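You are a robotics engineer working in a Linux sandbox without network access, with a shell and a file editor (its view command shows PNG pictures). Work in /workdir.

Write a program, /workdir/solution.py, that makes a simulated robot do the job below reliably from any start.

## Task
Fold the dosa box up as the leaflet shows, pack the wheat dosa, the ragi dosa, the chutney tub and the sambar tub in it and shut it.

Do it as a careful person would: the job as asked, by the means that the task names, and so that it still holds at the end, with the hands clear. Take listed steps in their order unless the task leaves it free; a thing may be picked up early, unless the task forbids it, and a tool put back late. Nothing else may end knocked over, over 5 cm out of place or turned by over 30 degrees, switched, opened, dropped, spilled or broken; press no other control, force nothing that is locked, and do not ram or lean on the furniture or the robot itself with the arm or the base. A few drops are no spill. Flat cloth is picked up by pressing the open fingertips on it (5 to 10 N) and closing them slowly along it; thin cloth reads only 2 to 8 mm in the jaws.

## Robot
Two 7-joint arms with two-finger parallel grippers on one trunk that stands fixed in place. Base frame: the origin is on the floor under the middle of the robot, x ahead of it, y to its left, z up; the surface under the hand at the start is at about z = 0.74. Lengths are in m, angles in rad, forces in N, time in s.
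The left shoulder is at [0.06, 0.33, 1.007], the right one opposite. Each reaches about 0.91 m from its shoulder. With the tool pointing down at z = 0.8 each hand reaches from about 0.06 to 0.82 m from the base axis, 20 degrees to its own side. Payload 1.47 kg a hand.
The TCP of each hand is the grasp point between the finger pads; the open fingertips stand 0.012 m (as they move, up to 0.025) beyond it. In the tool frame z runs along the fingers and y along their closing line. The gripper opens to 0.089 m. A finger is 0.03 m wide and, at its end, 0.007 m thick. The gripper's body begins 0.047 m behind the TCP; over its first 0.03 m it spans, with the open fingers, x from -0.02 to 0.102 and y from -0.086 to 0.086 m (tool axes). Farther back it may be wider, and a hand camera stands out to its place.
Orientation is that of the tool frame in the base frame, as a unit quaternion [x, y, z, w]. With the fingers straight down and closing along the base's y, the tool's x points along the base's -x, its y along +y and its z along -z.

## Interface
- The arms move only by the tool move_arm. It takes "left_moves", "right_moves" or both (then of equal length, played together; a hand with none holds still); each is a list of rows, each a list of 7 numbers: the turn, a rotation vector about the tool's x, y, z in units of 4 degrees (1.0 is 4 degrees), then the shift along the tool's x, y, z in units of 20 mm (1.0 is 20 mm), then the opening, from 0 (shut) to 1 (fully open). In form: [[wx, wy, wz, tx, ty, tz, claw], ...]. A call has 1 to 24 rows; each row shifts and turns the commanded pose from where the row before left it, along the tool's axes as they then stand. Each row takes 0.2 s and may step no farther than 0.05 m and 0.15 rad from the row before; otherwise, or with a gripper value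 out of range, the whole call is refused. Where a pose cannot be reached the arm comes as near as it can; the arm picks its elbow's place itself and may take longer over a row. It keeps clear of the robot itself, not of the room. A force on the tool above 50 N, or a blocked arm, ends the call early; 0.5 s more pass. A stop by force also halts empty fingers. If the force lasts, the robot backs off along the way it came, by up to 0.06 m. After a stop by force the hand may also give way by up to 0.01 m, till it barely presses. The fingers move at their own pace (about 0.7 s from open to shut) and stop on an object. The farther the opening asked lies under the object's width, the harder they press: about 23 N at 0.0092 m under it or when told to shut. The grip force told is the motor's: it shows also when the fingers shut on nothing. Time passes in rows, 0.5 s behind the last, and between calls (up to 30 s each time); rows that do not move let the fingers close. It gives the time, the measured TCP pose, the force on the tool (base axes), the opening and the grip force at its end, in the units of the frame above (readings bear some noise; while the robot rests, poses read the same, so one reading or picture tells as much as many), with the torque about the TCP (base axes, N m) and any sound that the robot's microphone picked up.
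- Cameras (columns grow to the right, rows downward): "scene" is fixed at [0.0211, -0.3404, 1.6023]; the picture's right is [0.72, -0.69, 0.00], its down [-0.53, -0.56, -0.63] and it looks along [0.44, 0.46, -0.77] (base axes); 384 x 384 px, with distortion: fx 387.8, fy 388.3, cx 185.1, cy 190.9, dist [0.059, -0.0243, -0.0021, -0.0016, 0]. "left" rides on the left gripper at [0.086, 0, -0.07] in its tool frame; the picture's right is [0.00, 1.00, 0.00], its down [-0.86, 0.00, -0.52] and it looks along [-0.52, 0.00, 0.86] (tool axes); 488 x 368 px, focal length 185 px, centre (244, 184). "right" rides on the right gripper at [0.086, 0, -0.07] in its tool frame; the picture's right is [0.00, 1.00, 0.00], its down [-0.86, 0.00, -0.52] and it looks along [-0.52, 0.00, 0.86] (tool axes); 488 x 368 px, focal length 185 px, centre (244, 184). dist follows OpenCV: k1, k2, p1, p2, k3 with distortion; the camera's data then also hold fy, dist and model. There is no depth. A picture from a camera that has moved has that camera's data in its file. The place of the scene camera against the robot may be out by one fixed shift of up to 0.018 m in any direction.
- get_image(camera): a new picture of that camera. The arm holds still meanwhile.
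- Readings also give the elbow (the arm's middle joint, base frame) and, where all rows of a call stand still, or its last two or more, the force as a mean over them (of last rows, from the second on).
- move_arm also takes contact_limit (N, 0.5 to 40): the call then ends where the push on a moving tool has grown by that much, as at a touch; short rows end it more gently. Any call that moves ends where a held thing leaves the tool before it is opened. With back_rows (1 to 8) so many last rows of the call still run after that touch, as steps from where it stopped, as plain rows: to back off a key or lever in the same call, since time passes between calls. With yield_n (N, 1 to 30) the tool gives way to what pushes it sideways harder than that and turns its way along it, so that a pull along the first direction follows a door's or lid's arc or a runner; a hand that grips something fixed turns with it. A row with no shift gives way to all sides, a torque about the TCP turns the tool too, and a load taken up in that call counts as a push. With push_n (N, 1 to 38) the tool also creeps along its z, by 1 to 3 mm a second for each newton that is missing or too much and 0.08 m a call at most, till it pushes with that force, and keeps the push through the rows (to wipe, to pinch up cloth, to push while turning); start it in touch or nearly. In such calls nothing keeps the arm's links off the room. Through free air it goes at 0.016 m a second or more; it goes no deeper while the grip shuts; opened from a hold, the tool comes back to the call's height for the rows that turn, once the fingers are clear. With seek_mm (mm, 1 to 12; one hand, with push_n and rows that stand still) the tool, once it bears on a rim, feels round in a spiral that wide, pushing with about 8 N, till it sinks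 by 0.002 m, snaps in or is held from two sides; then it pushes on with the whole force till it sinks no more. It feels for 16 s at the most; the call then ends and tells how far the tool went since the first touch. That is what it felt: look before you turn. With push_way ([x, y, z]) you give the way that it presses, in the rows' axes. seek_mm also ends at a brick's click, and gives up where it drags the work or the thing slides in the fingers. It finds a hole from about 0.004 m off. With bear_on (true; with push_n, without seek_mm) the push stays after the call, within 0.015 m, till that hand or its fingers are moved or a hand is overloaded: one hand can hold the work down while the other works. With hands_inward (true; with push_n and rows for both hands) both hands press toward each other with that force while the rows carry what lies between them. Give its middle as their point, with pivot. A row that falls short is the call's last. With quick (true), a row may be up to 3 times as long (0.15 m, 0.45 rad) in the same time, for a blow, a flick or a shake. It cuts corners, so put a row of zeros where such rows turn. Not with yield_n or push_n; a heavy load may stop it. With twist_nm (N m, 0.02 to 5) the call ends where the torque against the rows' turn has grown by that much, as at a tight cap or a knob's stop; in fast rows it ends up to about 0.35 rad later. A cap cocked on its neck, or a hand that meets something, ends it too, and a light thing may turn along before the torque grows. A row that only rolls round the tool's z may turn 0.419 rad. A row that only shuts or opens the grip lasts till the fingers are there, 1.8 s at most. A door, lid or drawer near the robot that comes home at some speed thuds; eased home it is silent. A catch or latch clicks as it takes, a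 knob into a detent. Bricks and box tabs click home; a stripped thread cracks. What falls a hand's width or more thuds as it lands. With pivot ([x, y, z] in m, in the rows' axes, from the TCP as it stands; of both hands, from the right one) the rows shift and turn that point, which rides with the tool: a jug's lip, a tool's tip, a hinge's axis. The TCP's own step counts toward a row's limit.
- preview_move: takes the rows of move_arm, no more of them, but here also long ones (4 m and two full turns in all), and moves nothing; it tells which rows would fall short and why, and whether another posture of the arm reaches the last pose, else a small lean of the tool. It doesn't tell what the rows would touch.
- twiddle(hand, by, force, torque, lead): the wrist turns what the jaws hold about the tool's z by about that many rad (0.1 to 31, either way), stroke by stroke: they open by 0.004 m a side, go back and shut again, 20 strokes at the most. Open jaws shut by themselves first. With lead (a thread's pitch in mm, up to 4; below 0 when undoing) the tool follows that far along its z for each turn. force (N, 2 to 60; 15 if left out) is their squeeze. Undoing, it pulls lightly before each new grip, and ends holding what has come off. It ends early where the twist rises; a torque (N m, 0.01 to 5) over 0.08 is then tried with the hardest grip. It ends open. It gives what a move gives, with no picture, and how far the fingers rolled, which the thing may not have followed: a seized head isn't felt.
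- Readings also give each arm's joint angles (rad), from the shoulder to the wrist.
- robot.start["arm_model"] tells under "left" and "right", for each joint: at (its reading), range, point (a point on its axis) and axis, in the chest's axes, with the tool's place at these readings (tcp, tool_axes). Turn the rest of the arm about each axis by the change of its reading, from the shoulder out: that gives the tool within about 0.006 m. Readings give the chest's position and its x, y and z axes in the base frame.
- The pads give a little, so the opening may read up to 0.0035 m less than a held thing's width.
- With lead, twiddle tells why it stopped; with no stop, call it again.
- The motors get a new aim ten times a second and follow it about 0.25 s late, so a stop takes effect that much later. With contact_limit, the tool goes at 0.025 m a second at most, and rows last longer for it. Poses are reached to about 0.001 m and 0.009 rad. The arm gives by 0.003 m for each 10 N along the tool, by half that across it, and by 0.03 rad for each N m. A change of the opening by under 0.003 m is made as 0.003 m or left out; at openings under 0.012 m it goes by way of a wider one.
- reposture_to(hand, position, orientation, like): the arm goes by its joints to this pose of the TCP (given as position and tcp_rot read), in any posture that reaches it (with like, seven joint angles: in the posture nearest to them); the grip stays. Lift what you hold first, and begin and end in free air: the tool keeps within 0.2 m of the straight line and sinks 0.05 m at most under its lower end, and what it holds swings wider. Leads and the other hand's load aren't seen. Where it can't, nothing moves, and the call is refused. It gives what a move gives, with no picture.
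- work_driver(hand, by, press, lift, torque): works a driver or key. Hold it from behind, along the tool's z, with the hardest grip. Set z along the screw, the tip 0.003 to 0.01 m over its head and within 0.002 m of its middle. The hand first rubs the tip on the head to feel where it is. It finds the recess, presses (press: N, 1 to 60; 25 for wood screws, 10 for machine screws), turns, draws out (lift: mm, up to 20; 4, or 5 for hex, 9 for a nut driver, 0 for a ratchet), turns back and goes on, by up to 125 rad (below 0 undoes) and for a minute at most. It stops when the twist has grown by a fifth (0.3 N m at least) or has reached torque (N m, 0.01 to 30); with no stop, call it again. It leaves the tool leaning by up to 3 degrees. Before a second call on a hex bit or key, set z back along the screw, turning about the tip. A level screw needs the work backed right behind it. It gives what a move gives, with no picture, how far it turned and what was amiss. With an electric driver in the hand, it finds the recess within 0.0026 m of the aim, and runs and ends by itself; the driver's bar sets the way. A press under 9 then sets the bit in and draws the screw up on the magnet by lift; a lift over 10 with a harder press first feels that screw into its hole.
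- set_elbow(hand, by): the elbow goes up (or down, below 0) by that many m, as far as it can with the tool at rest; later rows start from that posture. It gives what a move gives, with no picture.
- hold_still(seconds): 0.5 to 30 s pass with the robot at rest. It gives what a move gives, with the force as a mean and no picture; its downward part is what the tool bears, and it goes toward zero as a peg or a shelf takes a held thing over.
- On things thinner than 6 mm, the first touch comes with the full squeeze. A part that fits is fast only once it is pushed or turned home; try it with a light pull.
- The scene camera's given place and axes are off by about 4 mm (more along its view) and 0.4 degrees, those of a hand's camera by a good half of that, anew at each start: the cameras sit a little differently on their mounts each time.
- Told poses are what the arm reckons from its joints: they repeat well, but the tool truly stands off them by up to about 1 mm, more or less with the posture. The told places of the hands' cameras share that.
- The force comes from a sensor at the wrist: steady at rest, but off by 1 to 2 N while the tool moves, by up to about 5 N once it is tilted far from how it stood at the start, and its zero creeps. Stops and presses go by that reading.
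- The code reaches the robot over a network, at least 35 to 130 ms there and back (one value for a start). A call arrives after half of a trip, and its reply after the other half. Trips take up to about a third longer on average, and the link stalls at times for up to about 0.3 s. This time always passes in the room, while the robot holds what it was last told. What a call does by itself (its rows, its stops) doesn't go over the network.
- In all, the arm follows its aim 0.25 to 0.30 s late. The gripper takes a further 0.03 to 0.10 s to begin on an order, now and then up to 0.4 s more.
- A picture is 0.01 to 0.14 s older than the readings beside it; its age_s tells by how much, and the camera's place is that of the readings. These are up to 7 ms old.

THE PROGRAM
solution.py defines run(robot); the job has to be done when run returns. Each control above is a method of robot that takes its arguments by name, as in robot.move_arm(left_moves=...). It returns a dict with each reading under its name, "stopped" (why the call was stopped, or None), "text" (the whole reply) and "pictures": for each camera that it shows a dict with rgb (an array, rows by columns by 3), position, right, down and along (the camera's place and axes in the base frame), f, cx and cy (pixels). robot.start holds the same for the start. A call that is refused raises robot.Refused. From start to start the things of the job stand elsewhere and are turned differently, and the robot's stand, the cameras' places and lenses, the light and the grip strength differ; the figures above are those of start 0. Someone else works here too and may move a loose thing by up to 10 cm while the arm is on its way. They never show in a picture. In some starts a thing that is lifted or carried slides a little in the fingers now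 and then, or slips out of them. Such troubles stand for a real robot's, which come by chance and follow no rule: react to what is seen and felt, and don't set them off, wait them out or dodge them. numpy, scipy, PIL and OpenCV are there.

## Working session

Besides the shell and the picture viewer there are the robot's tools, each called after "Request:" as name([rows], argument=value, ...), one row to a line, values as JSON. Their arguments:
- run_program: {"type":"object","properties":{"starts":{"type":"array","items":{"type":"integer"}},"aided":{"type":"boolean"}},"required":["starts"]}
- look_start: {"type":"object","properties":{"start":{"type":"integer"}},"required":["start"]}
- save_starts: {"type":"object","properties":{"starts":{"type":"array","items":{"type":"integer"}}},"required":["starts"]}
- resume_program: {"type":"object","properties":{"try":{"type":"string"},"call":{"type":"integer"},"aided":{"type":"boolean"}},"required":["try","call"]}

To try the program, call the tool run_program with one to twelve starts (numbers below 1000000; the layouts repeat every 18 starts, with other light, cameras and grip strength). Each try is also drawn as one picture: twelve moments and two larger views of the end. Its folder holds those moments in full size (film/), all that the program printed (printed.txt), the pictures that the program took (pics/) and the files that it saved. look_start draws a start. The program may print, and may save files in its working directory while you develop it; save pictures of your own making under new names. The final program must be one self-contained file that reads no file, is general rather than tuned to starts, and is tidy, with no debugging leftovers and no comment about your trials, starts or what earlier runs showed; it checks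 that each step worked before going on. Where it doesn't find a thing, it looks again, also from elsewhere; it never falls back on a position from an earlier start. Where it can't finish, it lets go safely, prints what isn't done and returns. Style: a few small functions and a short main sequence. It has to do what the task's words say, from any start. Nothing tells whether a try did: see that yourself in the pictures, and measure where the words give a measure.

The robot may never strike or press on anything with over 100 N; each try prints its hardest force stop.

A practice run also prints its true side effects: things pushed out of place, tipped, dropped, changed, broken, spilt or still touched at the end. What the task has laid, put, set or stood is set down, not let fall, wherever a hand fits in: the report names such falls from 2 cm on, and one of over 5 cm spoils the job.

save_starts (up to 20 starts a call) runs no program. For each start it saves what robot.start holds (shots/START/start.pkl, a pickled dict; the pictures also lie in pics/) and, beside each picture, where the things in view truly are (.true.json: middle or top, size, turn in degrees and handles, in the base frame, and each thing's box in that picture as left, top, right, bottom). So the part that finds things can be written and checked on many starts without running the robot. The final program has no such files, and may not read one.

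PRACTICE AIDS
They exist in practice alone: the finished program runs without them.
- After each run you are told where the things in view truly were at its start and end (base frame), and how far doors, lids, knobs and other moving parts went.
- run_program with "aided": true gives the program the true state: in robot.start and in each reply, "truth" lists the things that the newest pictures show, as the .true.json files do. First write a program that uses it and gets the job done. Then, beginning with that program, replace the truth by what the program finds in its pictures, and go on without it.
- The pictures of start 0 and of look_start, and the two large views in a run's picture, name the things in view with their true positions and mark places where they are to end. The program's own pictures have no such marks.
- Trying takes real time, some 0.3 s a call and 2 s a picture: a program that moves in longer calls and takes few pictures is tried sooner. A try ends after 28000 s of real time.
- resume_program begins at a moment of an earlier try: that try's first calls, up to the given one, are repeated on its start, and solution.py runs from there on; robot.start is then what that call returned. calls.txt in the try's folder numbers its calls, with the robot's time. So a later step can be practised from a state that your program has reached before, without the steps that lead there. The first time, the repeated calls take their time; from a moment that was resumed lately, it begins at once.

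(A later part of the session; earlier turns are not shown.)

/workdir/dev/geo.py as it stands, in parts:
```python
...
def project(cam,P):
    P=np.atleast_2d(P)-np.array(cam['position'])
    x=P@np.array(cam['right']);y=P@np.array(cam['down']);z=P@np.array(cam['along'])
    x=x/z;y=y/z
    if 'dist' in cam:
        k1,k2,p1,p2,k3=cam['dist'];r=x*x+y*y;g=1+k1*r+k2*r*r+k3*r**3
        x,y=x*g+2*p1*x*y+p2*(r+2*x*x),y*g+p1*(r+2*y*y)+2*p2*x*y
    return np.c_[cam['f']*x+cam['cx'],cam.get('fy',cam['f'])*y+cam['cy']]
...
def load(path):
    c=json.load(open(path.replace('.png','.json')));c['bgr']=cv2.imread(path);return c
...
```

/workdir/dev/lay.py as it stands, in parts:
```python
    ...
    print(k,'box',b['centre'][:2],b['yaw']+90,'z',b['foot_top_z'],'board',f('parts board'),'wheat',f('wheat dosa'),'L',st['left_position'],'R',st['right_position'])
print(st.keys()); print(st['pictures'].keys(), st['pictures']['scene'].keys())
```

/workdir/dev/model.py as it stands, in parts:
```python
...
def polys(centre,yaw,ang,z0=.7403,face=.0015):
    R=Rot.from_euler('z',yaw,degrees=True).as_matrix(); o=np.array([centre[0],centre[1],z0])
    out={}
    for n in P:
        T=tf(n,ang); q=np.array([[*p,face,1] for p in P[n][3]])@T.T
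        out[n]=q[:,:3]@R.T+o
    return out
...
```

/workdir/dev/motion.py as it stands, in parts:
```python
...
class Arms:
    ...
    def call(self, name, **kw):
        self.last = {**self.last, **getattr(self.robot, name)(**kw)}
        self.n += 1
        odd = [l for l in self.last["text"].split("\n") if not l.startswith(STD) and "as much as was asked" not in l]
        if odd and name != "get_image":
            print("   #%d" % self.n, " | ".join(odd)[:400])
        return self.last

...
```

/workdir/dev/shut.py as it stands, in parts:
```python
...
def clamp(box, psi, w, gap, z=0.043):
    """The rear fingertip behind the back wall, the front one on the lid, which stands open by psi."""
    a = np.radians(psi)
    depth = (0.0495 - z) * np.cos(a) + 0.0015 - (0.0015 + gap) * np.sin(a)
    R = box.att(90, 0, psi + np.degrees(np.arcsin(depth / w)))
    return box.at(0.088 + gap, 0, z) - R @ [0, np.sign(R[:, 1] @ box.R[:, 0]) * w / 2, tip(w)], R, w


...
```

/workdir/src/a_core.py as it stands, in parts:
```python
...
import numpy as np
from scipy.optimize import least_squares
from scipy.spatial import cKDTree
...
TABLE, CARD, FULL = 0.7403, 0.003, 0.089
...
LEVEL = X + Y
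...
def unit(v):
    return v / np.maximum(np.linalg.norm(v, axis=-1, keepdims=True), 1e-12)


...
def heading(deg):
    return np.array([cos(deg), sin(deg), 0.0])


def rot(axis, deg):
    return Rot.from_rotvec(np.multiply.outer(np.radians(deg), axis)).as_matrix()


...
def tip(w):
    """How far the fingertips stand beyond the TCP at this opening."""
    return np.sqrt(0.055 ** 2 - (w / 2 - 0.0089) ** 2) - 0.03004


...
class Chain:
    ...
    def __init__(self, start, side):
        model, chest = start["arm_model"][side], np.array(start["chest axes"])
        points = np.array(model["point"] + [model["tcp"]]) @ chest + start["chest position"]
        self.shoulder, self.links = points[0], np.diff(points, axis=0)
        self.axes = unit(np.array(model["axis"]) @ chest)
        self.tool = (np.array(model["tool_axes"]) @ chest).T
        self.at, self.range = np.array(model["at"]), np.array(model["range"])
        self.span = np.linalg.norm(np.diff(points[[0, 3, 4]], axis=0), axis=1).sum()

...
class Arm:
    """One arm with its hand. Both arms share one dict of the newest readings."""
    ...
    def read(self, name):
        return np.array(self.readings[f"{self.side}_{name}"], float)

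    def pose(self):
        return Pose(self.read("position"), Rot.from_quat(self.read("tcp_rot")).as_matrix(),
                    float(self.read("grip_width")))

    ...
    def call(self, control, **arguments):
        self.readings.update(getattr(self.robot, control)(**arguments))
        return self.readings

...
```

View /tmp/m.png

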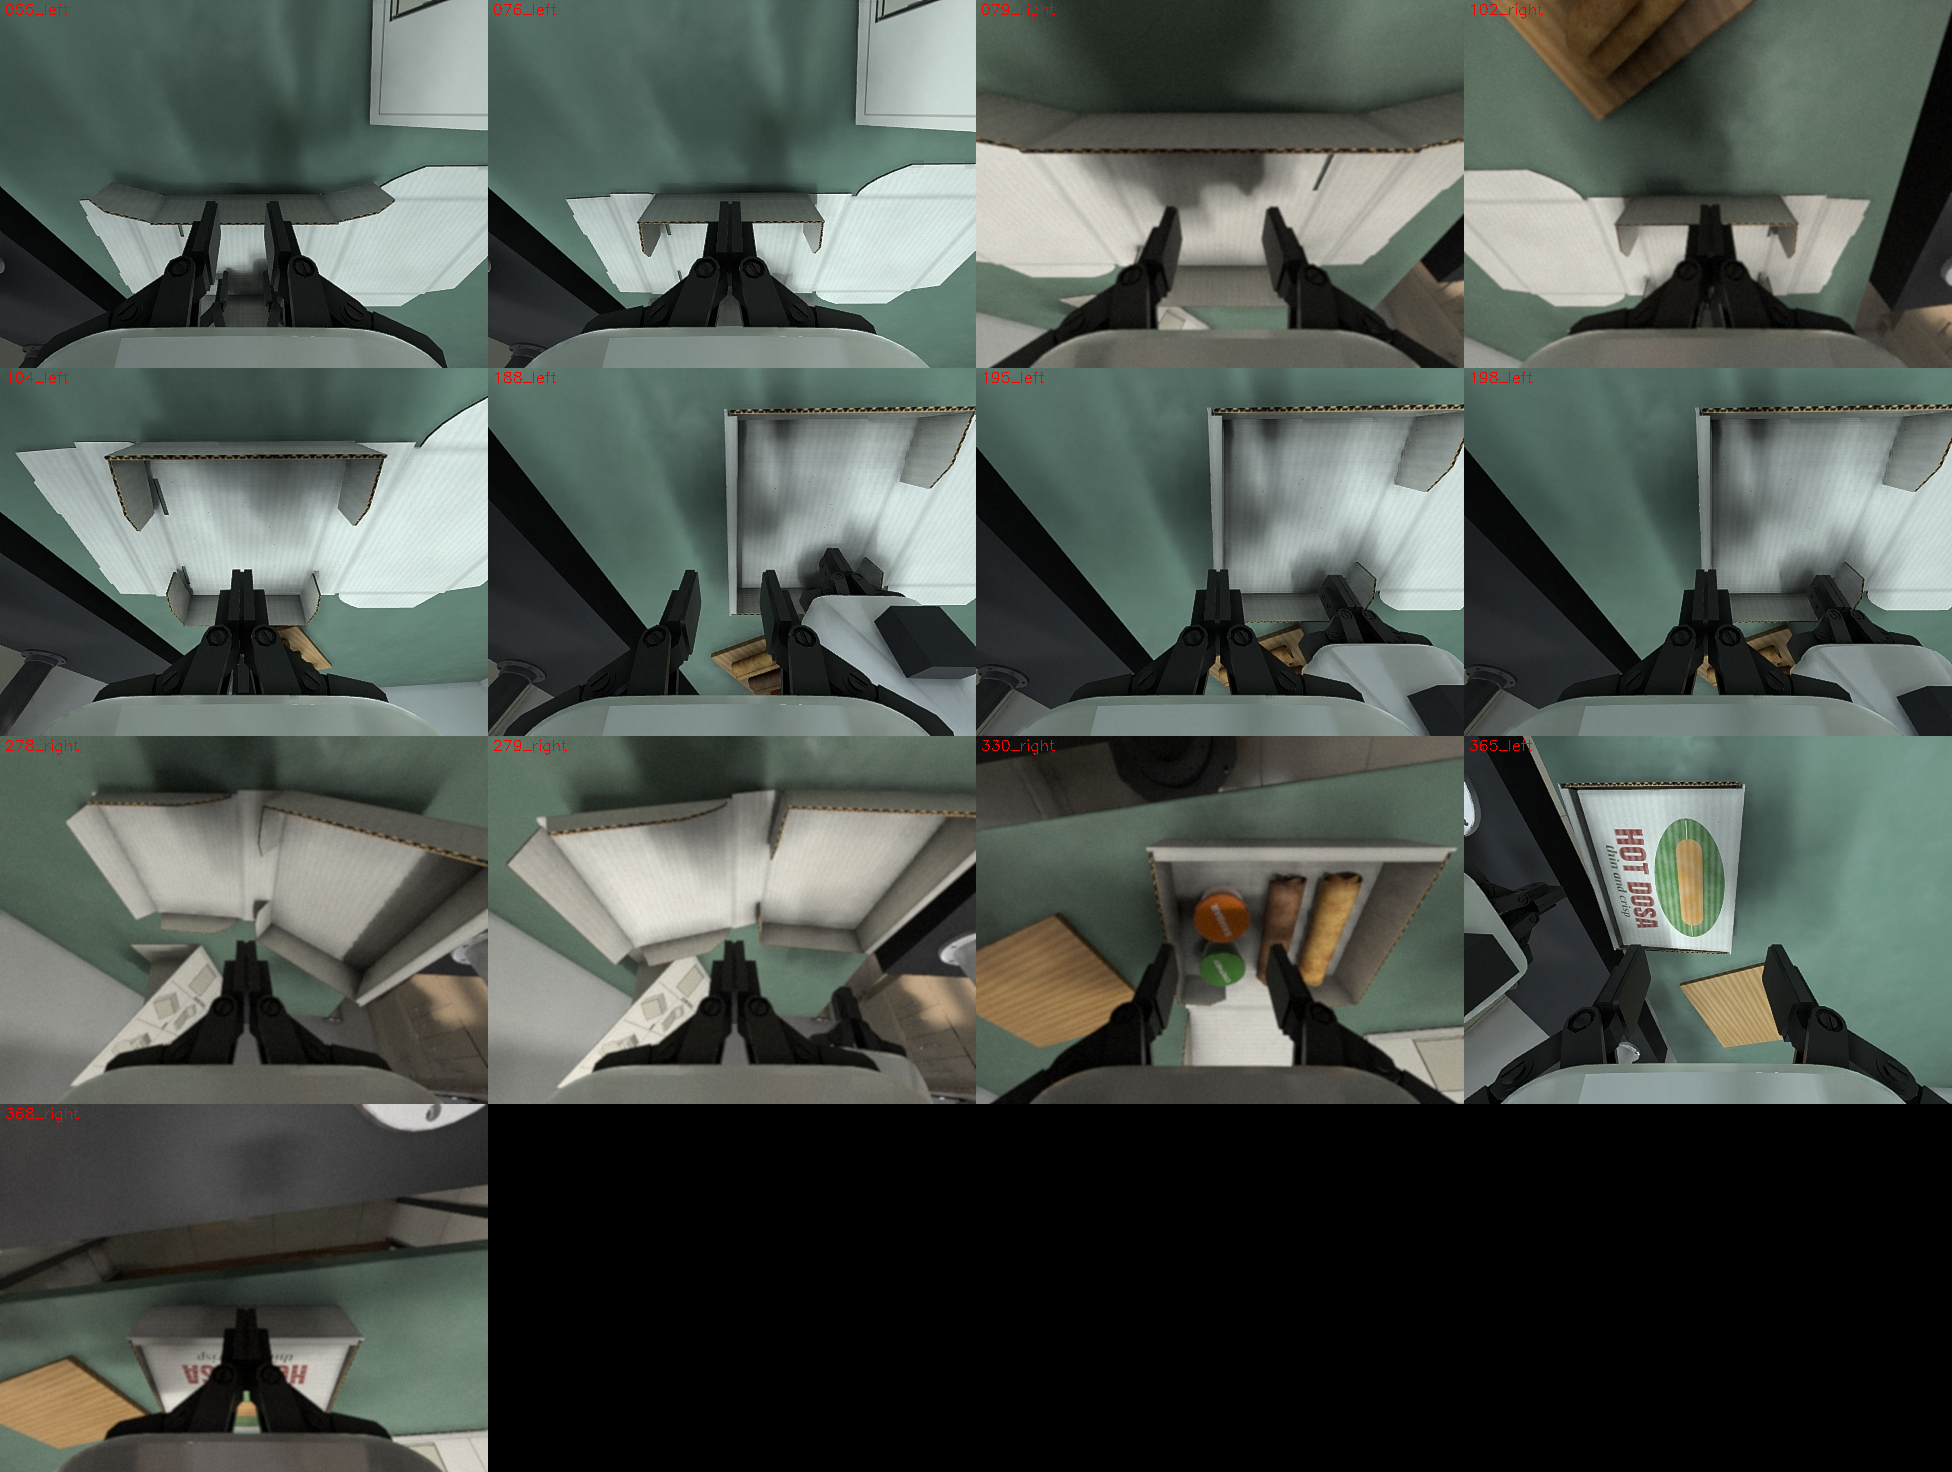

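```bash
cd /workdir; cat > /tmp/g.py <<'E'
import sys; sys.path.insert(0,'dev')
from geo import *
from model import polys
import json
rows=[]
for k in range(1,18):
  for c in ('left','right'):
    f=f'shots/{k}/pics/000_{c}.png'; cam=load(f); im=cv2.GaussianBlur(cam['bgr'].astype(float),(0,0),1)+4
    B,G,R=np.log(im).transpose(2,0,1)
    T={t['name']:t for cc in ('scene','left','right') for t in json.load(open(f'shots/{k}/pics/000_{cc}.true.json'))['things']}
    b=T['dosa box']; m=np.zeros(G.shape,np.uint8)
    for q in polys(b['centre'],b['yaw']+90,{}).values(): cv2.fillPoly(m,[project(cam,q).round().astype(np.int32)],1)
    m[205:]=0
    inn=cv2.erode(m,np.ones((7,7)))>0
    g=2*G-R-B; h=R-B
    tab=(g>.14)&(abs(h)<.35)&(m==0); tab[205:]=0
    pc=lambda a:np.percentile(a,[2,50,98]).round(2)
    if inn.sum()>100 and k>5: print(k,c[0],'card',pc(g[inn]),pc(h[inn])[1],'| table',pc(g[tab]),pc(h[tab]))
    if k in (1,6,10,14,15,9): rows.append(np.dstack([np.clip((g+.1)*500,0,255)]*2+[np.clip(h*300,0,255)]).astype(np.uint8))
cv2.imwrite('/tmp/m.png',np.vstack([np.hstack(rows[i:i+4]) for i in range(0,12,4)]))
E
python /tmp/g.py
```

```text
6 l card [0.   0.03 0.06] 0.03 | table [0.22 0.29 0.33] [-0.1  -0.01  0.06]
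6 r card [0.01 0.03 0.05] -0.03 | table [0.18 0.27 0.35] [-0.19 -0.14  0.02]
7 l card [0.06 0.07 0.08] 0.0 | table [0.26 0.31 0.35] [-0.1  -0.09 -0.04]
7 r card [0.02 0.03 0.04] 0.06 | table [0.18 0.27 0.32] [-0.05 -0.03  0.17]
8 l card [-0.    0.01  0.02] -0.02 | table [0.2  0.26 0.3 ] [-0.17 -0.15  0.05]
8 r card [-0.01  0.    0.02] -0.05 | table [0.18 0.25 0.3 ] [-0.19 -0.17 -0.08]
9 l card [0.   0.01 0.02] 0.2 | table [0.2  0.26 0.3 ] [0.1  0.11 0.19]
9 r card [-0.04 -0.03 -0.03] 0.17 | table [0.16 0.22 0.26] [0.07 0.09 0.19]
10 l card [-0.01  0.02  0.03] 0.1 | table [0.2  0.26 0.3 ] [-0.02  0.01  0.09]
10 r card [-0.14 -0.12 -0.1 ] -0.07 | table [0.14 0.15 0.92] [-0.19 -0.16  0.29]
11 l card [0.02 0.03 0.06] 0.06 | table [0.2  0.28 0.36] [-0.08 -0.05  0.14]
11 r card [0.01 0.03 0.05] 0.02 | table [0.19 0.29 0.36] [-0.11 -0.08  0.18]
12 l card [0.03 0.04 0.05] 0.03 | table [0.21 0.28 0.33] [-0.09 -0.06  0.06]
12 r card [-0.02 -0.01  0.01] 0.07 | table [0.17 0.24 0.28] [-0.05 -0.03  0.06]
13 l card [0.03 0.04 0.05] 0.1 | table [0.22 0.29 0.35] [-0.01  0.01  0.13]
13 r card [0.05 0.06 0.09] 0.06 | table [0.17 0.33 0.41] [-0.07 -0.04  0.15]
14 l card [0.03 0.04 0.07] 0.07 | table [0.24 0.3  0.35] [-0.05 -0.03  0.25]
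14 r card [0.03 0.04 0.07] 0.07 | table [0.2  0.29 0.36] [-0.04 -0.01  0.22]
15 l card [0.06 0.07 0.08] -0.06 | table [0.22 0.32 0.36] [-0.19 -0.17  0.13]
15 r card [0.1  0.11 0.12] 0.14 | table [0.15 0.36 0.4 ] [0.03 0.05 0.18]
16 l card [0.04 0.05 0.05] -0.0 | table [0.21 0.3  0.33] [-0.14 -0.11  0.08]
16 r card [0.01 0.01 0.02] 0.13 | table [0.17 0.25 0.29] [0.01 0.03 0.13]
17 l card [-0.    0.01  0.02] 0.01 | table [0.19 0.25 0.29] [-0.12 -0.11  0.06]
17 r card [0.01 0.02 0.03] 0.0 | table [0.18 0.26 0.31] [-0.12 -0.1   0.1 ]
```

View /tmp/m.png

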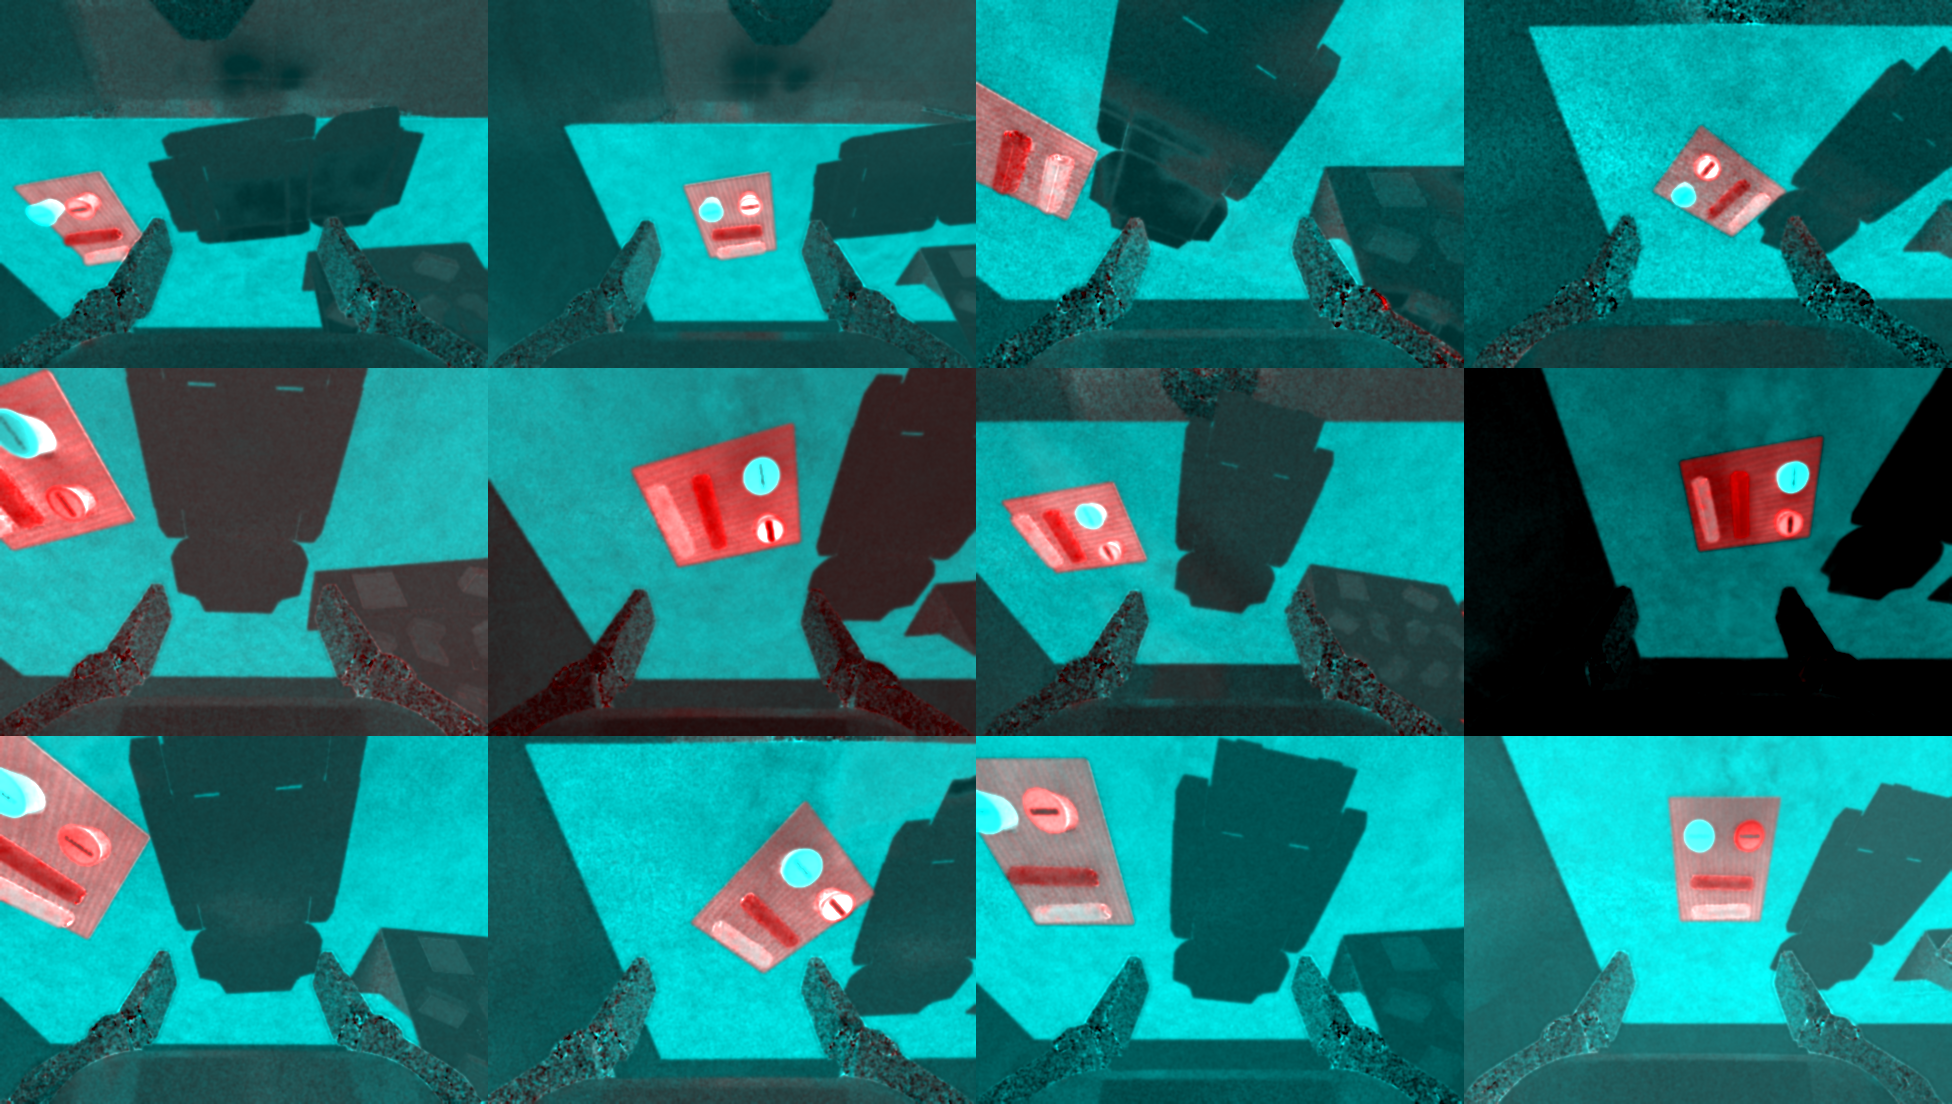

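```bash
cd /workdir; cat > src/b_box.py <<'E'


# ---------------------------------------------------------------- the box

Panel = namedtuple("Panel", "parent hinge out outline")  # as it lies in the flat blank
SIDE, END, WALL = 0.1015, 0.0865, 0.048  # the base's half width and half length, the walls' height
HALVES = {"left": 1, "right": -1}


def mirrored(*corners):
    return [*corners, *[(u, -v) for u, v in corners[::-1]]]


PANELS = {
    "base": Panel(None, (END, 0), 180, mirrored((-END, SIDE), (END, SIDE))),
    "front wall": Panel("base", (-END, 0), 180, mirrored((-0.1345, SIDE), (-END, SIDE))),
    "wall top": Panel("front wall", (-0.1345, 0), 180, mirrored((-0.1415, 0.0985), (-0.1345, 0.0985))),
    "inner wall": Panel("wall top", (-0.1415, 0), 180, mirrored((-0.188, 0.0985), (-0.1415, 0.0985))),
    "back wall": Panel("base", (END, 0), 0, mirrored((END, SIDE), (0.1345, SIDE))),
    "lid": Panel("back wall", (0.1345, 0), 0, mirrored((0.1345, 0.0965), (0.297, 0.0965))),
    "flap": Panel("lid", (0.297, 0), 0, mirrored((0.297, 0.09), (0.337, 0.08))),
}
for half, g in HALVES.items():
    for name, parent, hinge, out, outline in (
            ("side", "base", (0, SIDE), 90, ((-0.0835, SIDE), (0.083, SIDE), (0.083, 0.15), (-0.0835, 0.15))),
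            ("front ear", half + " side", (-0.0835, 0), 180,
             ((-0.0835, 0.105), (-0.1425, 0.105), (-0.1425, 0.138), (-0.1225, 0.148), (-0.0835, 0.148))),
            ("back ear", half + " side", (0.083, 0), 0,
             ((0.083, 0.105), (0.138, 0.105), (0.138, 0.138), (0.118, 0.148), (0.083, 0.148))),
            ("wing", "lid", (0.2275, 0.0965), 90, ((0.14, 0.0965), (0.18, 0.136), (0.275, 0.136), (0.295, 0.0965)))):
        PANELS[f"{half} {name}"] = Panel(parent, (hinge[0], g * hinge[1]), g * out, [(u, g * v) for u, v in outline])


class Box:
    """The box at a place (x, y, yaw) with the angles of its folds; the base's is that of tipping over backward."""

    def __init__(self, place=(0, 0, 0), folds=()):
        self.place, self.folds = np.array(place, float), dict(folds)
        self.o, self.R = np.r_[self.place[:2], TABLE], rot(Z, self.place[2])

    def at(self, u, v, z):
        return self.o + self.R @ [u, v, z]

    def attitude(self, camera, lean_to=0.0, lean=0.0):
        return self.R @ attitude(camera, lean_to, lean)

    def folded(self, folds):
        return Box(self.place, {**self.folds, **folds})

    def frames(self):
        """For each panel the turn and the shift that take it from the flat blank to where it is."""
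        frames = {None: (self.R, self.o)}
        for name, panel in PANELS.items():
            R, shift = frames[panel.parent]
            turn = rot(heading(panel.out - 90), self.folds[name]) if self.folds.get(name) else np.eye(3)
            hinge = np.r_[panel.hinge, CARD / 2]
            frames[name] = R @ turn, shift + R @ (hinge - turn @ hinge)
        return frames

    def points(self, panels, flat):
        """Where points of the flat blank are, each on the panel of that number."""
        turns, shifts = map(np.array, zip(*list(self.frames().values())[1:]))
        return np.einsum("nij,nj->ni", turns[panels], flat) + shifts[panels]

    def rim(self):
        return self.points(RIM.panel, RIM.point)

    def balls(self):
        return np.c_[self.rim()[::3], np.zeros(len(RIM.panel[::3]))]


def sample_rims():
    """Points round each panel: its number, the point, the rim's direction and whether it is a cut edge."""
    samples = []
    for number, (name, panel) in enumerate(PANELS.items()):
        corners = np.c_[panel.outline, np.full(len(panel.outline), CARD / 2)]
        creases = [p for other, p in PANELS.items() if other == name != "base" or p.parent == name]
        for a, b in zip(corners, np.roll(corners, -1, 0)):
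            cut = all(np.abs(([a, b] - np.r_[p.hinge, 0]) @ heading(p.out)).max() > 0.001 for p in creases)
            n = max(1, round(np.linalg.norm(b - a) / 0.007))
            samples += [(number, a + (k + 0.5) / n * (b - a), unit(b - a), cut) for k in range(n)]
    return namedtuple("Rim", "panel point along cut")(*map(np.array, zip(*samples)))


RIM = sample_rims()
E
cat > src/c_see.py <<'E'


# ---------------------------------------------------------------- seeing

class View:
    """A hand camera's picture, split into the colour measures that tell the things apart."""

    def __init__(self, arm):
        picture = arm.call("get_image", camera=arm.side)["pictures"][arm.side]
        self.arm, self.eye = arm, np.array(picture["position"])
        self.axes = np.array([picture[k] for k in ("right", "down", "along")])
        self.f, self.centre = picture["f"], np.array([picture["cx"], picture["cy"]])
        rgb = cv2.GaussianBlur(picture["rgb"].astype(np.float32), (0, 0), 0.7) + 4
        self.shape = rgb.shape[:2]
        white = np.median(rgb[-28:-4, 190:-190].reshape(-1, 3), axis=0)  # the gripper's own body
        r, g, b = np.moveaxis(rgb / white * white.mean(), 2, 0)
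        self.light, self.green, self.brown = g, 2 * g - r - b, r - b
        self.tint, self.warmth = np.log(g * g / r / b), np.log(r / b)
        self.table = ((cv2.blur(self.tint, (3, 3)) > 0.11) & (np.abs(self.warmth) < 0.4)).astype(np.float32)
        p, R, w = arm.pose()
        fingers = np.array([(0, k * y, z, radius) for k in (-1, 1) for y, z, radius in (
            (w / 2 + 0.003, tip(w) - 0.008, 0.018), (w / 2 + 0.007, tip(w) - 0.03, 0.02),
            (w / 2 + 0.012, tip(w) - 0.055, 0.023), (w / 4 + 0.035, -0.05, 0.025))])
        self.screens = np.r_[np.c_[p + fingers[:, :3] @ R.T, fingers[:, 3]], arm.other.balls()]

    def frame(self):
        """The camera's place and axes, put right by what is known of its mount."""
        axes = Rot.from_rotvec(self.arm.mount[3:]).as_matrix() @ self.axes
        return self.eye + self.arm.mount[:3] @ self.axes, axes

    def pixels(self, points):
        eye, axes = self.frame()
        local = (points - eye) @ axes.T
        return self.f * local[..., :2] / np.maximum(local[..., 2:], 0.01) + self.centre

    def on_plane(self, pixels, z):
        eye, axes = self.frame()
        rays = np.c_[(pixels - self.centre) / self.f, np.ones(len(pixels))] @ axes
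        return eye + rays * (z - eye[2]) / np.minimum(rays[:, 2:], -0.05)

    def shows(self, points):
        """Which points lie in the picture, hidden by neither hand."""
        pixels, rays = self.pixels(points), points - self.eye
        inside = np.all((pixels > 3) & (pixels < np.subtract(self.shape[::-1], (4, 55))), axis=1)
        balls = self.screens[:, :3] - self.eye
        nearest = np.clip(rays @ balls.T / np.sum(rays ** 2, 1)[:, None], 0, 1)[..., None] * rays[:, None]
        return inside & np.all(np.linalg.norm(nearest - balls, axis=2) > self.screens[:, 3], axis=1)

    def shadow(self, box):
        """The pixels that the box covers."""
        mask, frames = np.zeros(self.shape, np.uint8), box.frames()
        for name, panel in PANELS.items():
            R, shift = frames[name]
            corners = np.array([(u, v, z) for u, v in panel.outline for z in (0, CARD)]) @ R.T + shift
            pixels = np.clip(self.pixels(corners), -2e4, 2e4)
            cv2.fillConvexPoly(mask, cv2.convexHull(np.round(pixels * 16).astype(np.int32)), 1, shift=4)
        return mask


def sample(image, pixels, outside=0.0):
    return map_coordinates(image, np.moveaxis(pixels[..., ::-1], -1, 0), order=1, cval=outside)


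def rim_in(view, box, chosen):
    """The chosen rim points that show: their numbers, their pixels and the directions across the rim."""
    points = box.rim()[chosen]
    pixels = view.pixels(points)
    along = unit(view.pixels(box.points(RIM.panel, RIM.point + 0.002 * RIM.along)[chosen]) - pixels)
    shown = view.shows(points)
    return np.flatnonzero(chosen)[shown], pixels[shown], along[shown, ::-1] * [1, -1]


def profiles(image, pixels, across, offsets):
    """The image along short lines across a rim."""
    lines = pixels[:, None] + offsets[:, None] * across[:, None]
    along = across[:, None, ::-1] * [1, -1]
    return np.mean([sample(image, lines + k * along) for k in (-1.5, 0, 1.5)], axis=0)


def outline_marks(view, box, offsets):
    """Rim points that stand against the background, and how well the table begins at each offset from them."""
    numbers, pixels, across = rim_in(view, box, RIM.panel >= 0)
    mask = view.shadow(box).astype(np.float32)
    across = across * np.sign(sample(mask, pixels - 4 * across) - sample(mask, pixels + 4 * across))[:, None]
    faces = np.array([RIM.point[numbers] + k * CARD / 2 * Z for k in (-1, 1)])
    outer = np.argmax([np.sum(view.pixels(box.points(RIM.panel[numbers], f)) * across, 1) for f in faces], axis=0)
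    flat = faces[outer, np.arange(len(numbers))]
    pixels = view.pixels(box.points(RIM.panel[numbers], flat))
    keep = sample(mask, pixels + 1.8 * across) < 0.3
    pixels, across = pixels[keep], across[keep]
    rise = profiles(view.green, pixels, across, offsets + 1.2) - profiles(view.green, pixels, across, offsets - 1.2)
    rise *= profiles(view.table, pixels, across, offsets + 3) * (profiles(view.warmth, pixels, across, offsets - 5) < 0.4)
    return RIM.panel[numbers][keep], flat[keep], pixels, across, rise / 8


def edge_marks(view, box, offsets):
    """Rim points on raised cut edges, and how well the brown flutes show at each offset from them."""
    numbers, pixels, across = rim_in(view, box, RIM.cut & (box.rim()[:, 2] > TABLE + 0.025))
    a, b, c = (profiles(view.brown, pixels, across, offsets + k) for k in (-4, 0, 4))
    return RIM.panel[numbers], RIM.point[numbers], pixels, across, (b - np.maximum(a, c)) / 8


def matches(view, box, reach):
    """The box's rim points that are found within reach: panels, flat points, found pixels and directions."""
    offsets, found = np.arange(-reach, reach + 0.1, 0.25), []
    for marks in (outline_marks, edge_marks):
        panels, flat, pixels, across, strength = marks(view, box, offsets)
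        best = np.argmax(strength * (1 - 0.3 * (offsets / reach) ** 2), axis=1)
        good = (strength[np.arange(len(best)), best] > 1) & (np.abs(offsets[best]) < reach)
        found.append([a[good] for a in (panels, flat, pixels + offsets[best, None] * across, across)])
    return [np.concatenate(parts) for parts in zip(*found)]


def fit(views, box, calibrate=False):
    """The box's place and folds, and on request the cameras' mounts, that best explain the pictures."""
    names = [name for name, angle in box.folds.items() if angle and name != "base"]
    arms = list({view.arm.side: view.arm for view in views}.values()) if calibrate else []
    guess = np.concatenate([box.place, [box.folds[name] for name in names], np.zeros(6 * len(arms))])
    doubt = np.r_[0.005, 0.005, 2, [2.0] * len(names), ([0.0006] * 3 + [0.0008] * 3) * len(arms)]

    def state(x):
        values = guess + x * doubt
        for arm, mount in zip(arms, values[3 + len(names):].reshape(-1, 6)):
            arm.mount = mount
        folds = dict(zip(names, values[3:]))
        if box.folds.get("base"):
            folds["base"] = folds["back wall"]
        return Box(values[:3], {**box.folds, **folds})

    def misses(x, found):
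        trial = state(x)
        off = np.concatenate([np.sum((view.pixels(trial.points(panels, flat)) - pixels) * across, 1)
                              for view, (panels, flat, pixels, across) in zip(views, found)])
        return np.r_[np.sign(off) * np.sqrt(np.log1p(off ** 2 / loose ** 2)) * loose, x]

    x = np.zeros(len(guess))
    for reach in (12, 6, 3):
        loose = reach / 4
        x = least_squares(misses, x, args=([matches(view, state(x), reach) for view in views],), max_nfev=8).x
    return state(x)


def agreement(view, box):
    """The share of the box's outline in the picture that does border on the table."""
    strength = outline_marks(view, box, np.arange(-1.5, 1.6, 0.5))[-1]
    return np.sum(strength.max(1, initial=0) > 1) / max(len(strength), 30)


def search(views, box, span):
    """The place within span (x, y, yaw) of the box's at which its outline suits the pictures best."""
    inner, outer = [], []
    for view in views:
        mask = view.shadow(box)
        wide, narrow = cv2.dilate(mask, np.ones((11, 11))), cv2.erode(mask, np.ones((9, 9)))
        for rings, shape in ((inner, narrow), (outer, wide)):
            ring = np.concatenate(cv2.findContours(shape, cv2.RETR_EXTERNAL, cv2.CHAIN_APPROX_NONE)[0])[::8, 0]
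            rings.append((view.on_plane(ring, TABLE) - box.o) @ box.R)

    def scores(places):
        total = 0
        for view, *rings in zip(views, inner, outer):
            card = (1 - view.table) * (np.abs(view.warmth) < 0.3) * (view.light > np.median(view.light[view.table > 0]))
            for ring, image in zip(rings, (card, view.table)):
                pixels = view.pixels(placed(places, ring + TABLE * Z))
                total = total + sample(cv2.blur(image.astype(np.float32), (7, 7)), pixels, 0.3).mean(1)
        return total

    coarse = grid(box.place, span, (0.02, 0.02, 8))
    fine = np.concatenate([grid(place, (0.01, 0.01, 4), (0.005, 0.005, 2)) for place in coarse[np.argsort(-scores(coarse))[:12]]])
    return Box(fine[np.argmax(scores(fine))], box.folds)


def grid(middle, span, step):
    return middle + np.array(list(product(*[np.arange(-round(a / b), round(a / b) + 1) * b for a, b in zip(span, step)])))


def placed(places, points):
    """Points that are given for a box at the origin, for the box at each of these places."""
    return points @ rot(Z, places[:, 2]).transpose(0, 2, 1) + (places * LEVEL)[:, None]
E
sed -i 's/^from scipy.optimize import least_squares/from scipy.ndimage import distance_transform_edt, map_coordinates\nfrom scipy.optimize import least_squares/; /cKDTree/d' src/a_core.py
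cat > dev/off.py <<'E'
"""offline helpers: run the program's vision on saved pictures"""
import json,pickle,glob,sys,time
for _f in sorted(glob.glob('/workdir/src/[a-m]_*.py')): exec(open(_f).read())
np.set_printoptions(suppress=True,linewidth=160)
class FakeRobot:
    class Refused(Exception): pass
    def __init__(self,start): self.start=start
    def get_image(self,camera): return {'pictures':self.start['pictures']}
def arms_of(st):
    rb=FakeRobot(st); rd=dict(st); L,R=Arm(rb,rd,'left'),Arm(rb,rd,'right'); L.other,R.other=R,L
    return L,R
def shot(k):
    st=pickle.load(open(f'/workdir/shots/{k}/start.pkl','rb'))
    T={t['name']:t for cc in ('scene','left','right') for t in json.load(open(f'/workdir/shots/{k}/pics/000_{cc}.true.json'))['things']}
    return st,T
def draw(view,box,rgb,k=2,marks=True):
    im=cv2.resize(np.ascontiguousarray(rgb[...,::-1]),None,fx=k,fy=k,interpolation=cv2.INTER_CUBIC)
    pt=lambda p:tuple(np.round((p+.5)*k-.5).astype(int).tolist())
    P=box.rim(); s=view.shows(P)
    for p in view.pixels(P)[s]: cv2.circle(im,pt(p),1,(255,0,0),-1)
    if marks:
        for p in matches(view,box,3)[2]: cv2.circle(im,pt(p),1,(0,0,255),-1)
    return im
def sheet(ims,cols,out='/tmp/m.png'):
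    ims=list(ims)+[ims[0]*0]*(-len(ims)%cols)
    cv2.imwrite(out,np.vstack([np.hstack(ims[i:i+cols]) for i in range(0,len(ims),cols)]))
E
cat > /tmp/t.py <<'E'
exec(open('/workdir/dev/off.py').read())
ims=[]
for k in range(18):
    st,T=shot(k); L,R=arms_of(st); v=View(L); t=time.time()
    b0=search([v],Box((.5,.15,0)),(.2,.25,180)); t1=time.time()
    b=fit([v],b0); tr=np.r_[T['dosa box']['centre'][:2],T['dosa box']['yaw']+90]
    br=fit([View(R)],b)
    print(k,((b0.place-tr)*[1000,1000,1]).round(1),((b.place-tr)*[1000,1000,1]).round(1),((br.place-tr)*[1000,1000,1]).round(1),'agree %.2f %.2f'%(agreement(v,b),agreement(View(R),br)),'t %.1f %.1f'%(t1-t,time.time()-t1))
    if k in (1,3,14,10): ims.append(draw(v,b,st['pictures']['left']['rgb']))
sheet(ims,2)
E
python /tmp/t.py
```

```text
0 [-2. -5.  1.] [-2.8 -2.4 -0. ] [-2.   0.6 -0.3] agree 0.93 0.88 t 0.6 0.1
1 [-1. -2.  0.] [-3.   0.3  0.6] [-1.1 -3.8  0.2] agree 0.79 0.89 t 0.4 0.1
2 [-4. -6.  1.] [-5.7 -2.9  0.1] [-1.7 -2.8  0.1] agree 0.88 0.93 t 0.3 0.1
3 [ 5. -1. -1.] [ 3.9 -0.5  0.2] [-4.2 -4.8  0.1] agree 0.94 0.97 t 0.4 0.1
4 [-7. -0. -1.] [-7.3 -0.5 -0.5] [-7.6 -3.5 -0.3] agree 0.98 0.95 t 0.4 0.1
5 [-4. -3.  0.] [-4.2 -3.2  0. ] [-3.4 -5.1 -0.3] agree 0.96 0.97 t 0.3 0.1
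6 [ 8. -3.  0.] [-2.7  0.1  0.1] [-2.  -0.2 -0.3] agree 0.95 0.89 t 0.4 0.1
7 [ 1. -2.  0.] [1.2 0.2 0.2] [ 2.2 -0.9  0.1] agree 0.96 0.87 t 0.4 0.1
8 [2. 0. 1.] [-0.7 -1.3 -0.3] [-4.8 -7.3 -0.7] agree 0.91 0.96 t 0.5 0.1
9 [43.  1.  0.] [39.6 -1.3  0.1] [ 5.6 -3.9  0.6] agree 0.44 0.81 t 0.5 0.1
10 [ 3. -2.  0.] [ 0.6 -2.3  0.5] [-0.7 -4.   0. ] agree 0.77 0.95 t 0.3 0.1
11 [ 1. -1.  0.] [-1.7 -3.4 -0.5] [-1.6  1.7 -0.4] agree 0.97 0.93 t 0.3 0.1
12 [6. 1. 1.] [ 1.2 -1.   0.5] [ 0.1 -0.1  0.2] agree 0.96 0.97 t 0.5 0.1
13 [ 1. -2.  0.] [-0.9 -3.1 -0.4] [ 1.3 -0.4 -0.8] agree 0.95 0.89 t 0.3 0.1
14 [-1. -0. -1.] [-4.4  0.7 -1. ] [-1.7 -3.4 -1. ] agree 0.91 0.88 t 0.4 0.1
15 [-2.  0.  0.] [-1.5 -1.7  0.2] [-1.9 -4.8  0.1] agree 0.93 0.97 t 0.5 0.1
16 [ 1. -5.  0.] [-2.3 -2.8 -0.2] [5.  5.  0.1] agree 0.85 0.95 t 0.3 0.1
17 [ 0. -0.  0.] [-0.2 -0.2 -0.3] [-6.  -2.9  0.2] agree 0.97 0.97 t 0.3 0.1
```

View /tmp/m.png

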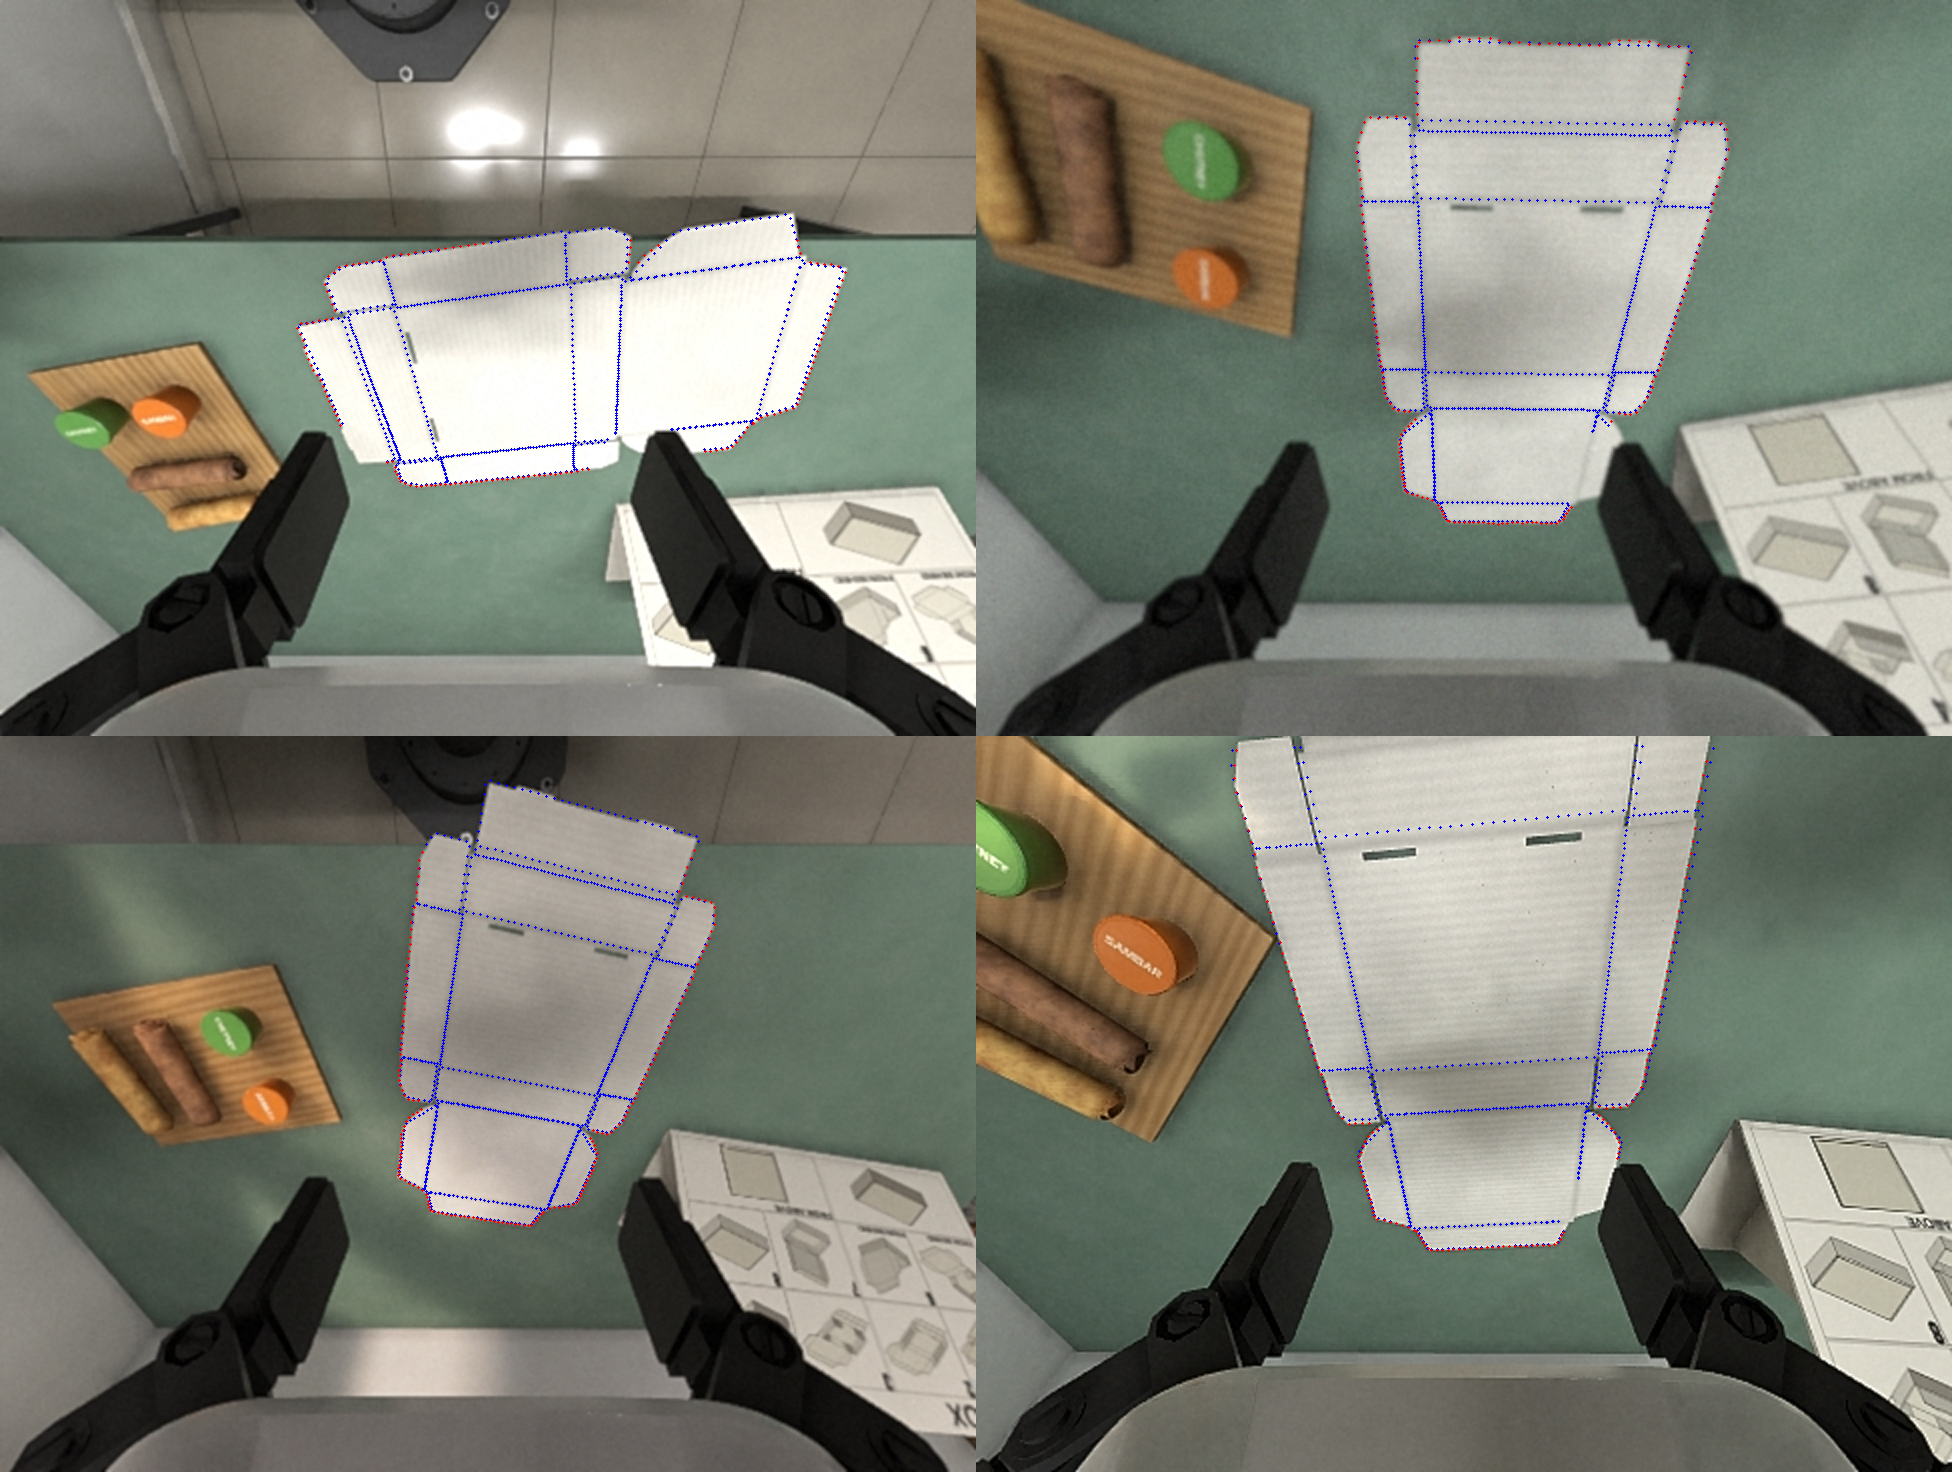

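```bash
cd /workdir; sed -i 's/(\[0.0006\] \* 3 + \[0.0008\] \* 3) \* len(arms)/[0.002, 0.002, 0.003, 0.004, 0.004, 0.004] * len(arms)/' src/c_see.py; cat > /tmp/t.py <<'E'
exec(open('/workdir/dev/off.py').read())
res=.0004; us=np.arange(-.2,.35,res); vs=np.arange(.16,-.16,-res); U,V=np.meshgrid(us,vs)
acc=np.zeros((*U.shape,3)); n=np.zeros(U.shape)
for k in range(1,18):
    st,T=shot(k); L,R=arms_of(st); v=View(L)
    tr=np.r_[T['dosa box']['centre'][:2],T['dosa box']['yaw']+90]
    b=fit([v],Box(tr),True)
    print(k,((b.place-tr)*[1000,1000,1]).round(1),(L.mount*1000).round(1))
    P=np.c_[U.ravel(),V.ravel(),np.full(U.size,.003)]@b.R.T+b.o
    px=v.pixels(P).astype(np.float32).reshape(*U.shape,2)
    ok=cv2.resize(v.shows(P.reshape(*U.shape,3)[::5,::5].reshape(-1,3)).reshape(U[::5,::5].shape).astype(np.uint8),U.shape[::-1],interpolation=cv2.INTER_NEAREST)>0
    w=ok/np.linalg.norm(P-v.eye,axis=1).reshape(U.shape)**4
    acc+=cv2.remap(st['pictures']['left']['rgb'].astype(np.float32),px[...,0],px[...,1],cv2.INTER_CUBIC)*w[...,None]; n+=w
im=np.clip(acc/np.maximum(n,1e-9)[...,None],0,255).astype(np.uint8)[...,::-1].copy()
cv2.imwrite('/tmp/avg.png',im)
for p in PANELS.values():
    cv2.polylines(im,[np.round(np.array([((u+.2)/res,(.16-v)/res) for u,v in p.outline])).astype(np.int32)],True,(0,0,255),1)
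cv2.imwrite('/tmp/m.png',im)
E
python /tmp/t.py
```

```text
1 [-1.9 -0.8  0.6] [ 0.1 -0.3  2.4  2.1  1.3  0.8]
2 [-5.7 -1.7  0.2] [ 0.3  2.2 -4.1 -1.  -2.4 -1.5]
3 [ 1.6 -0.8  0.2] [ 0.1 -0.  -1.1 -3.9  1.   0.7]
4 [-6.4  0.1 -0.5] [-0.   1.3 -0.5 -0.7 -0.9 -0.7]
5 [-3.7 -2.2  0.1] [ 0.3  0.1  2.  -0.3 -1.1 -0.4]
6 [-3.7  0.9  0.1] [-0.1  0.6  0.2 -3.9 -1.6 -1. ]
7 [-0.9  1.5  0. ] [-0.2  1.1 -3.4 -6.  -2.4 -1.6]
8 [-4.3 -0.4 -0.4] [ 0.1  0.2  2.3 -5.9 -1.1 -0.6]
9 [-5.4  0.3 -0.1] [-0.1  0.6  1.6 -3.4 -0.5 -0.3]
10 [-0.6 -1.9  0.4] [ 0.3  0.   0.3 -2.1 -0.2 -0.1]
11 [-2.  -2.6 -0.6] [ 0.4  1.  -2.2 -0.9 -0.7 -0. ]
12 [-1.5 -0.8  0.4] [ 0.1  0.4 -0.5 -6.  -0.4 -0.3]
13 [-3.2 -1.8 -0.4] [ 0.3  0.7 -0.4 -5.6 -1.8 -0.9]
14 [-1.4 -0.3 -0.8] [ 0.   1.4 -4.4 -2.2  0.   0.3]
15 [-2.3 -1.5  0.3] [ 0.2  0.   1.4 -3.8 -0.2 -0.1]
16 [-2.5 -1.3 -0.2] [ 0.2  1.  -1.9 -1.6 -1.6 -1. ]
17 [-1.   0.6  0.1] [-0.1  1.7 -5.6 -0.4 -1.9 -1.3]
```

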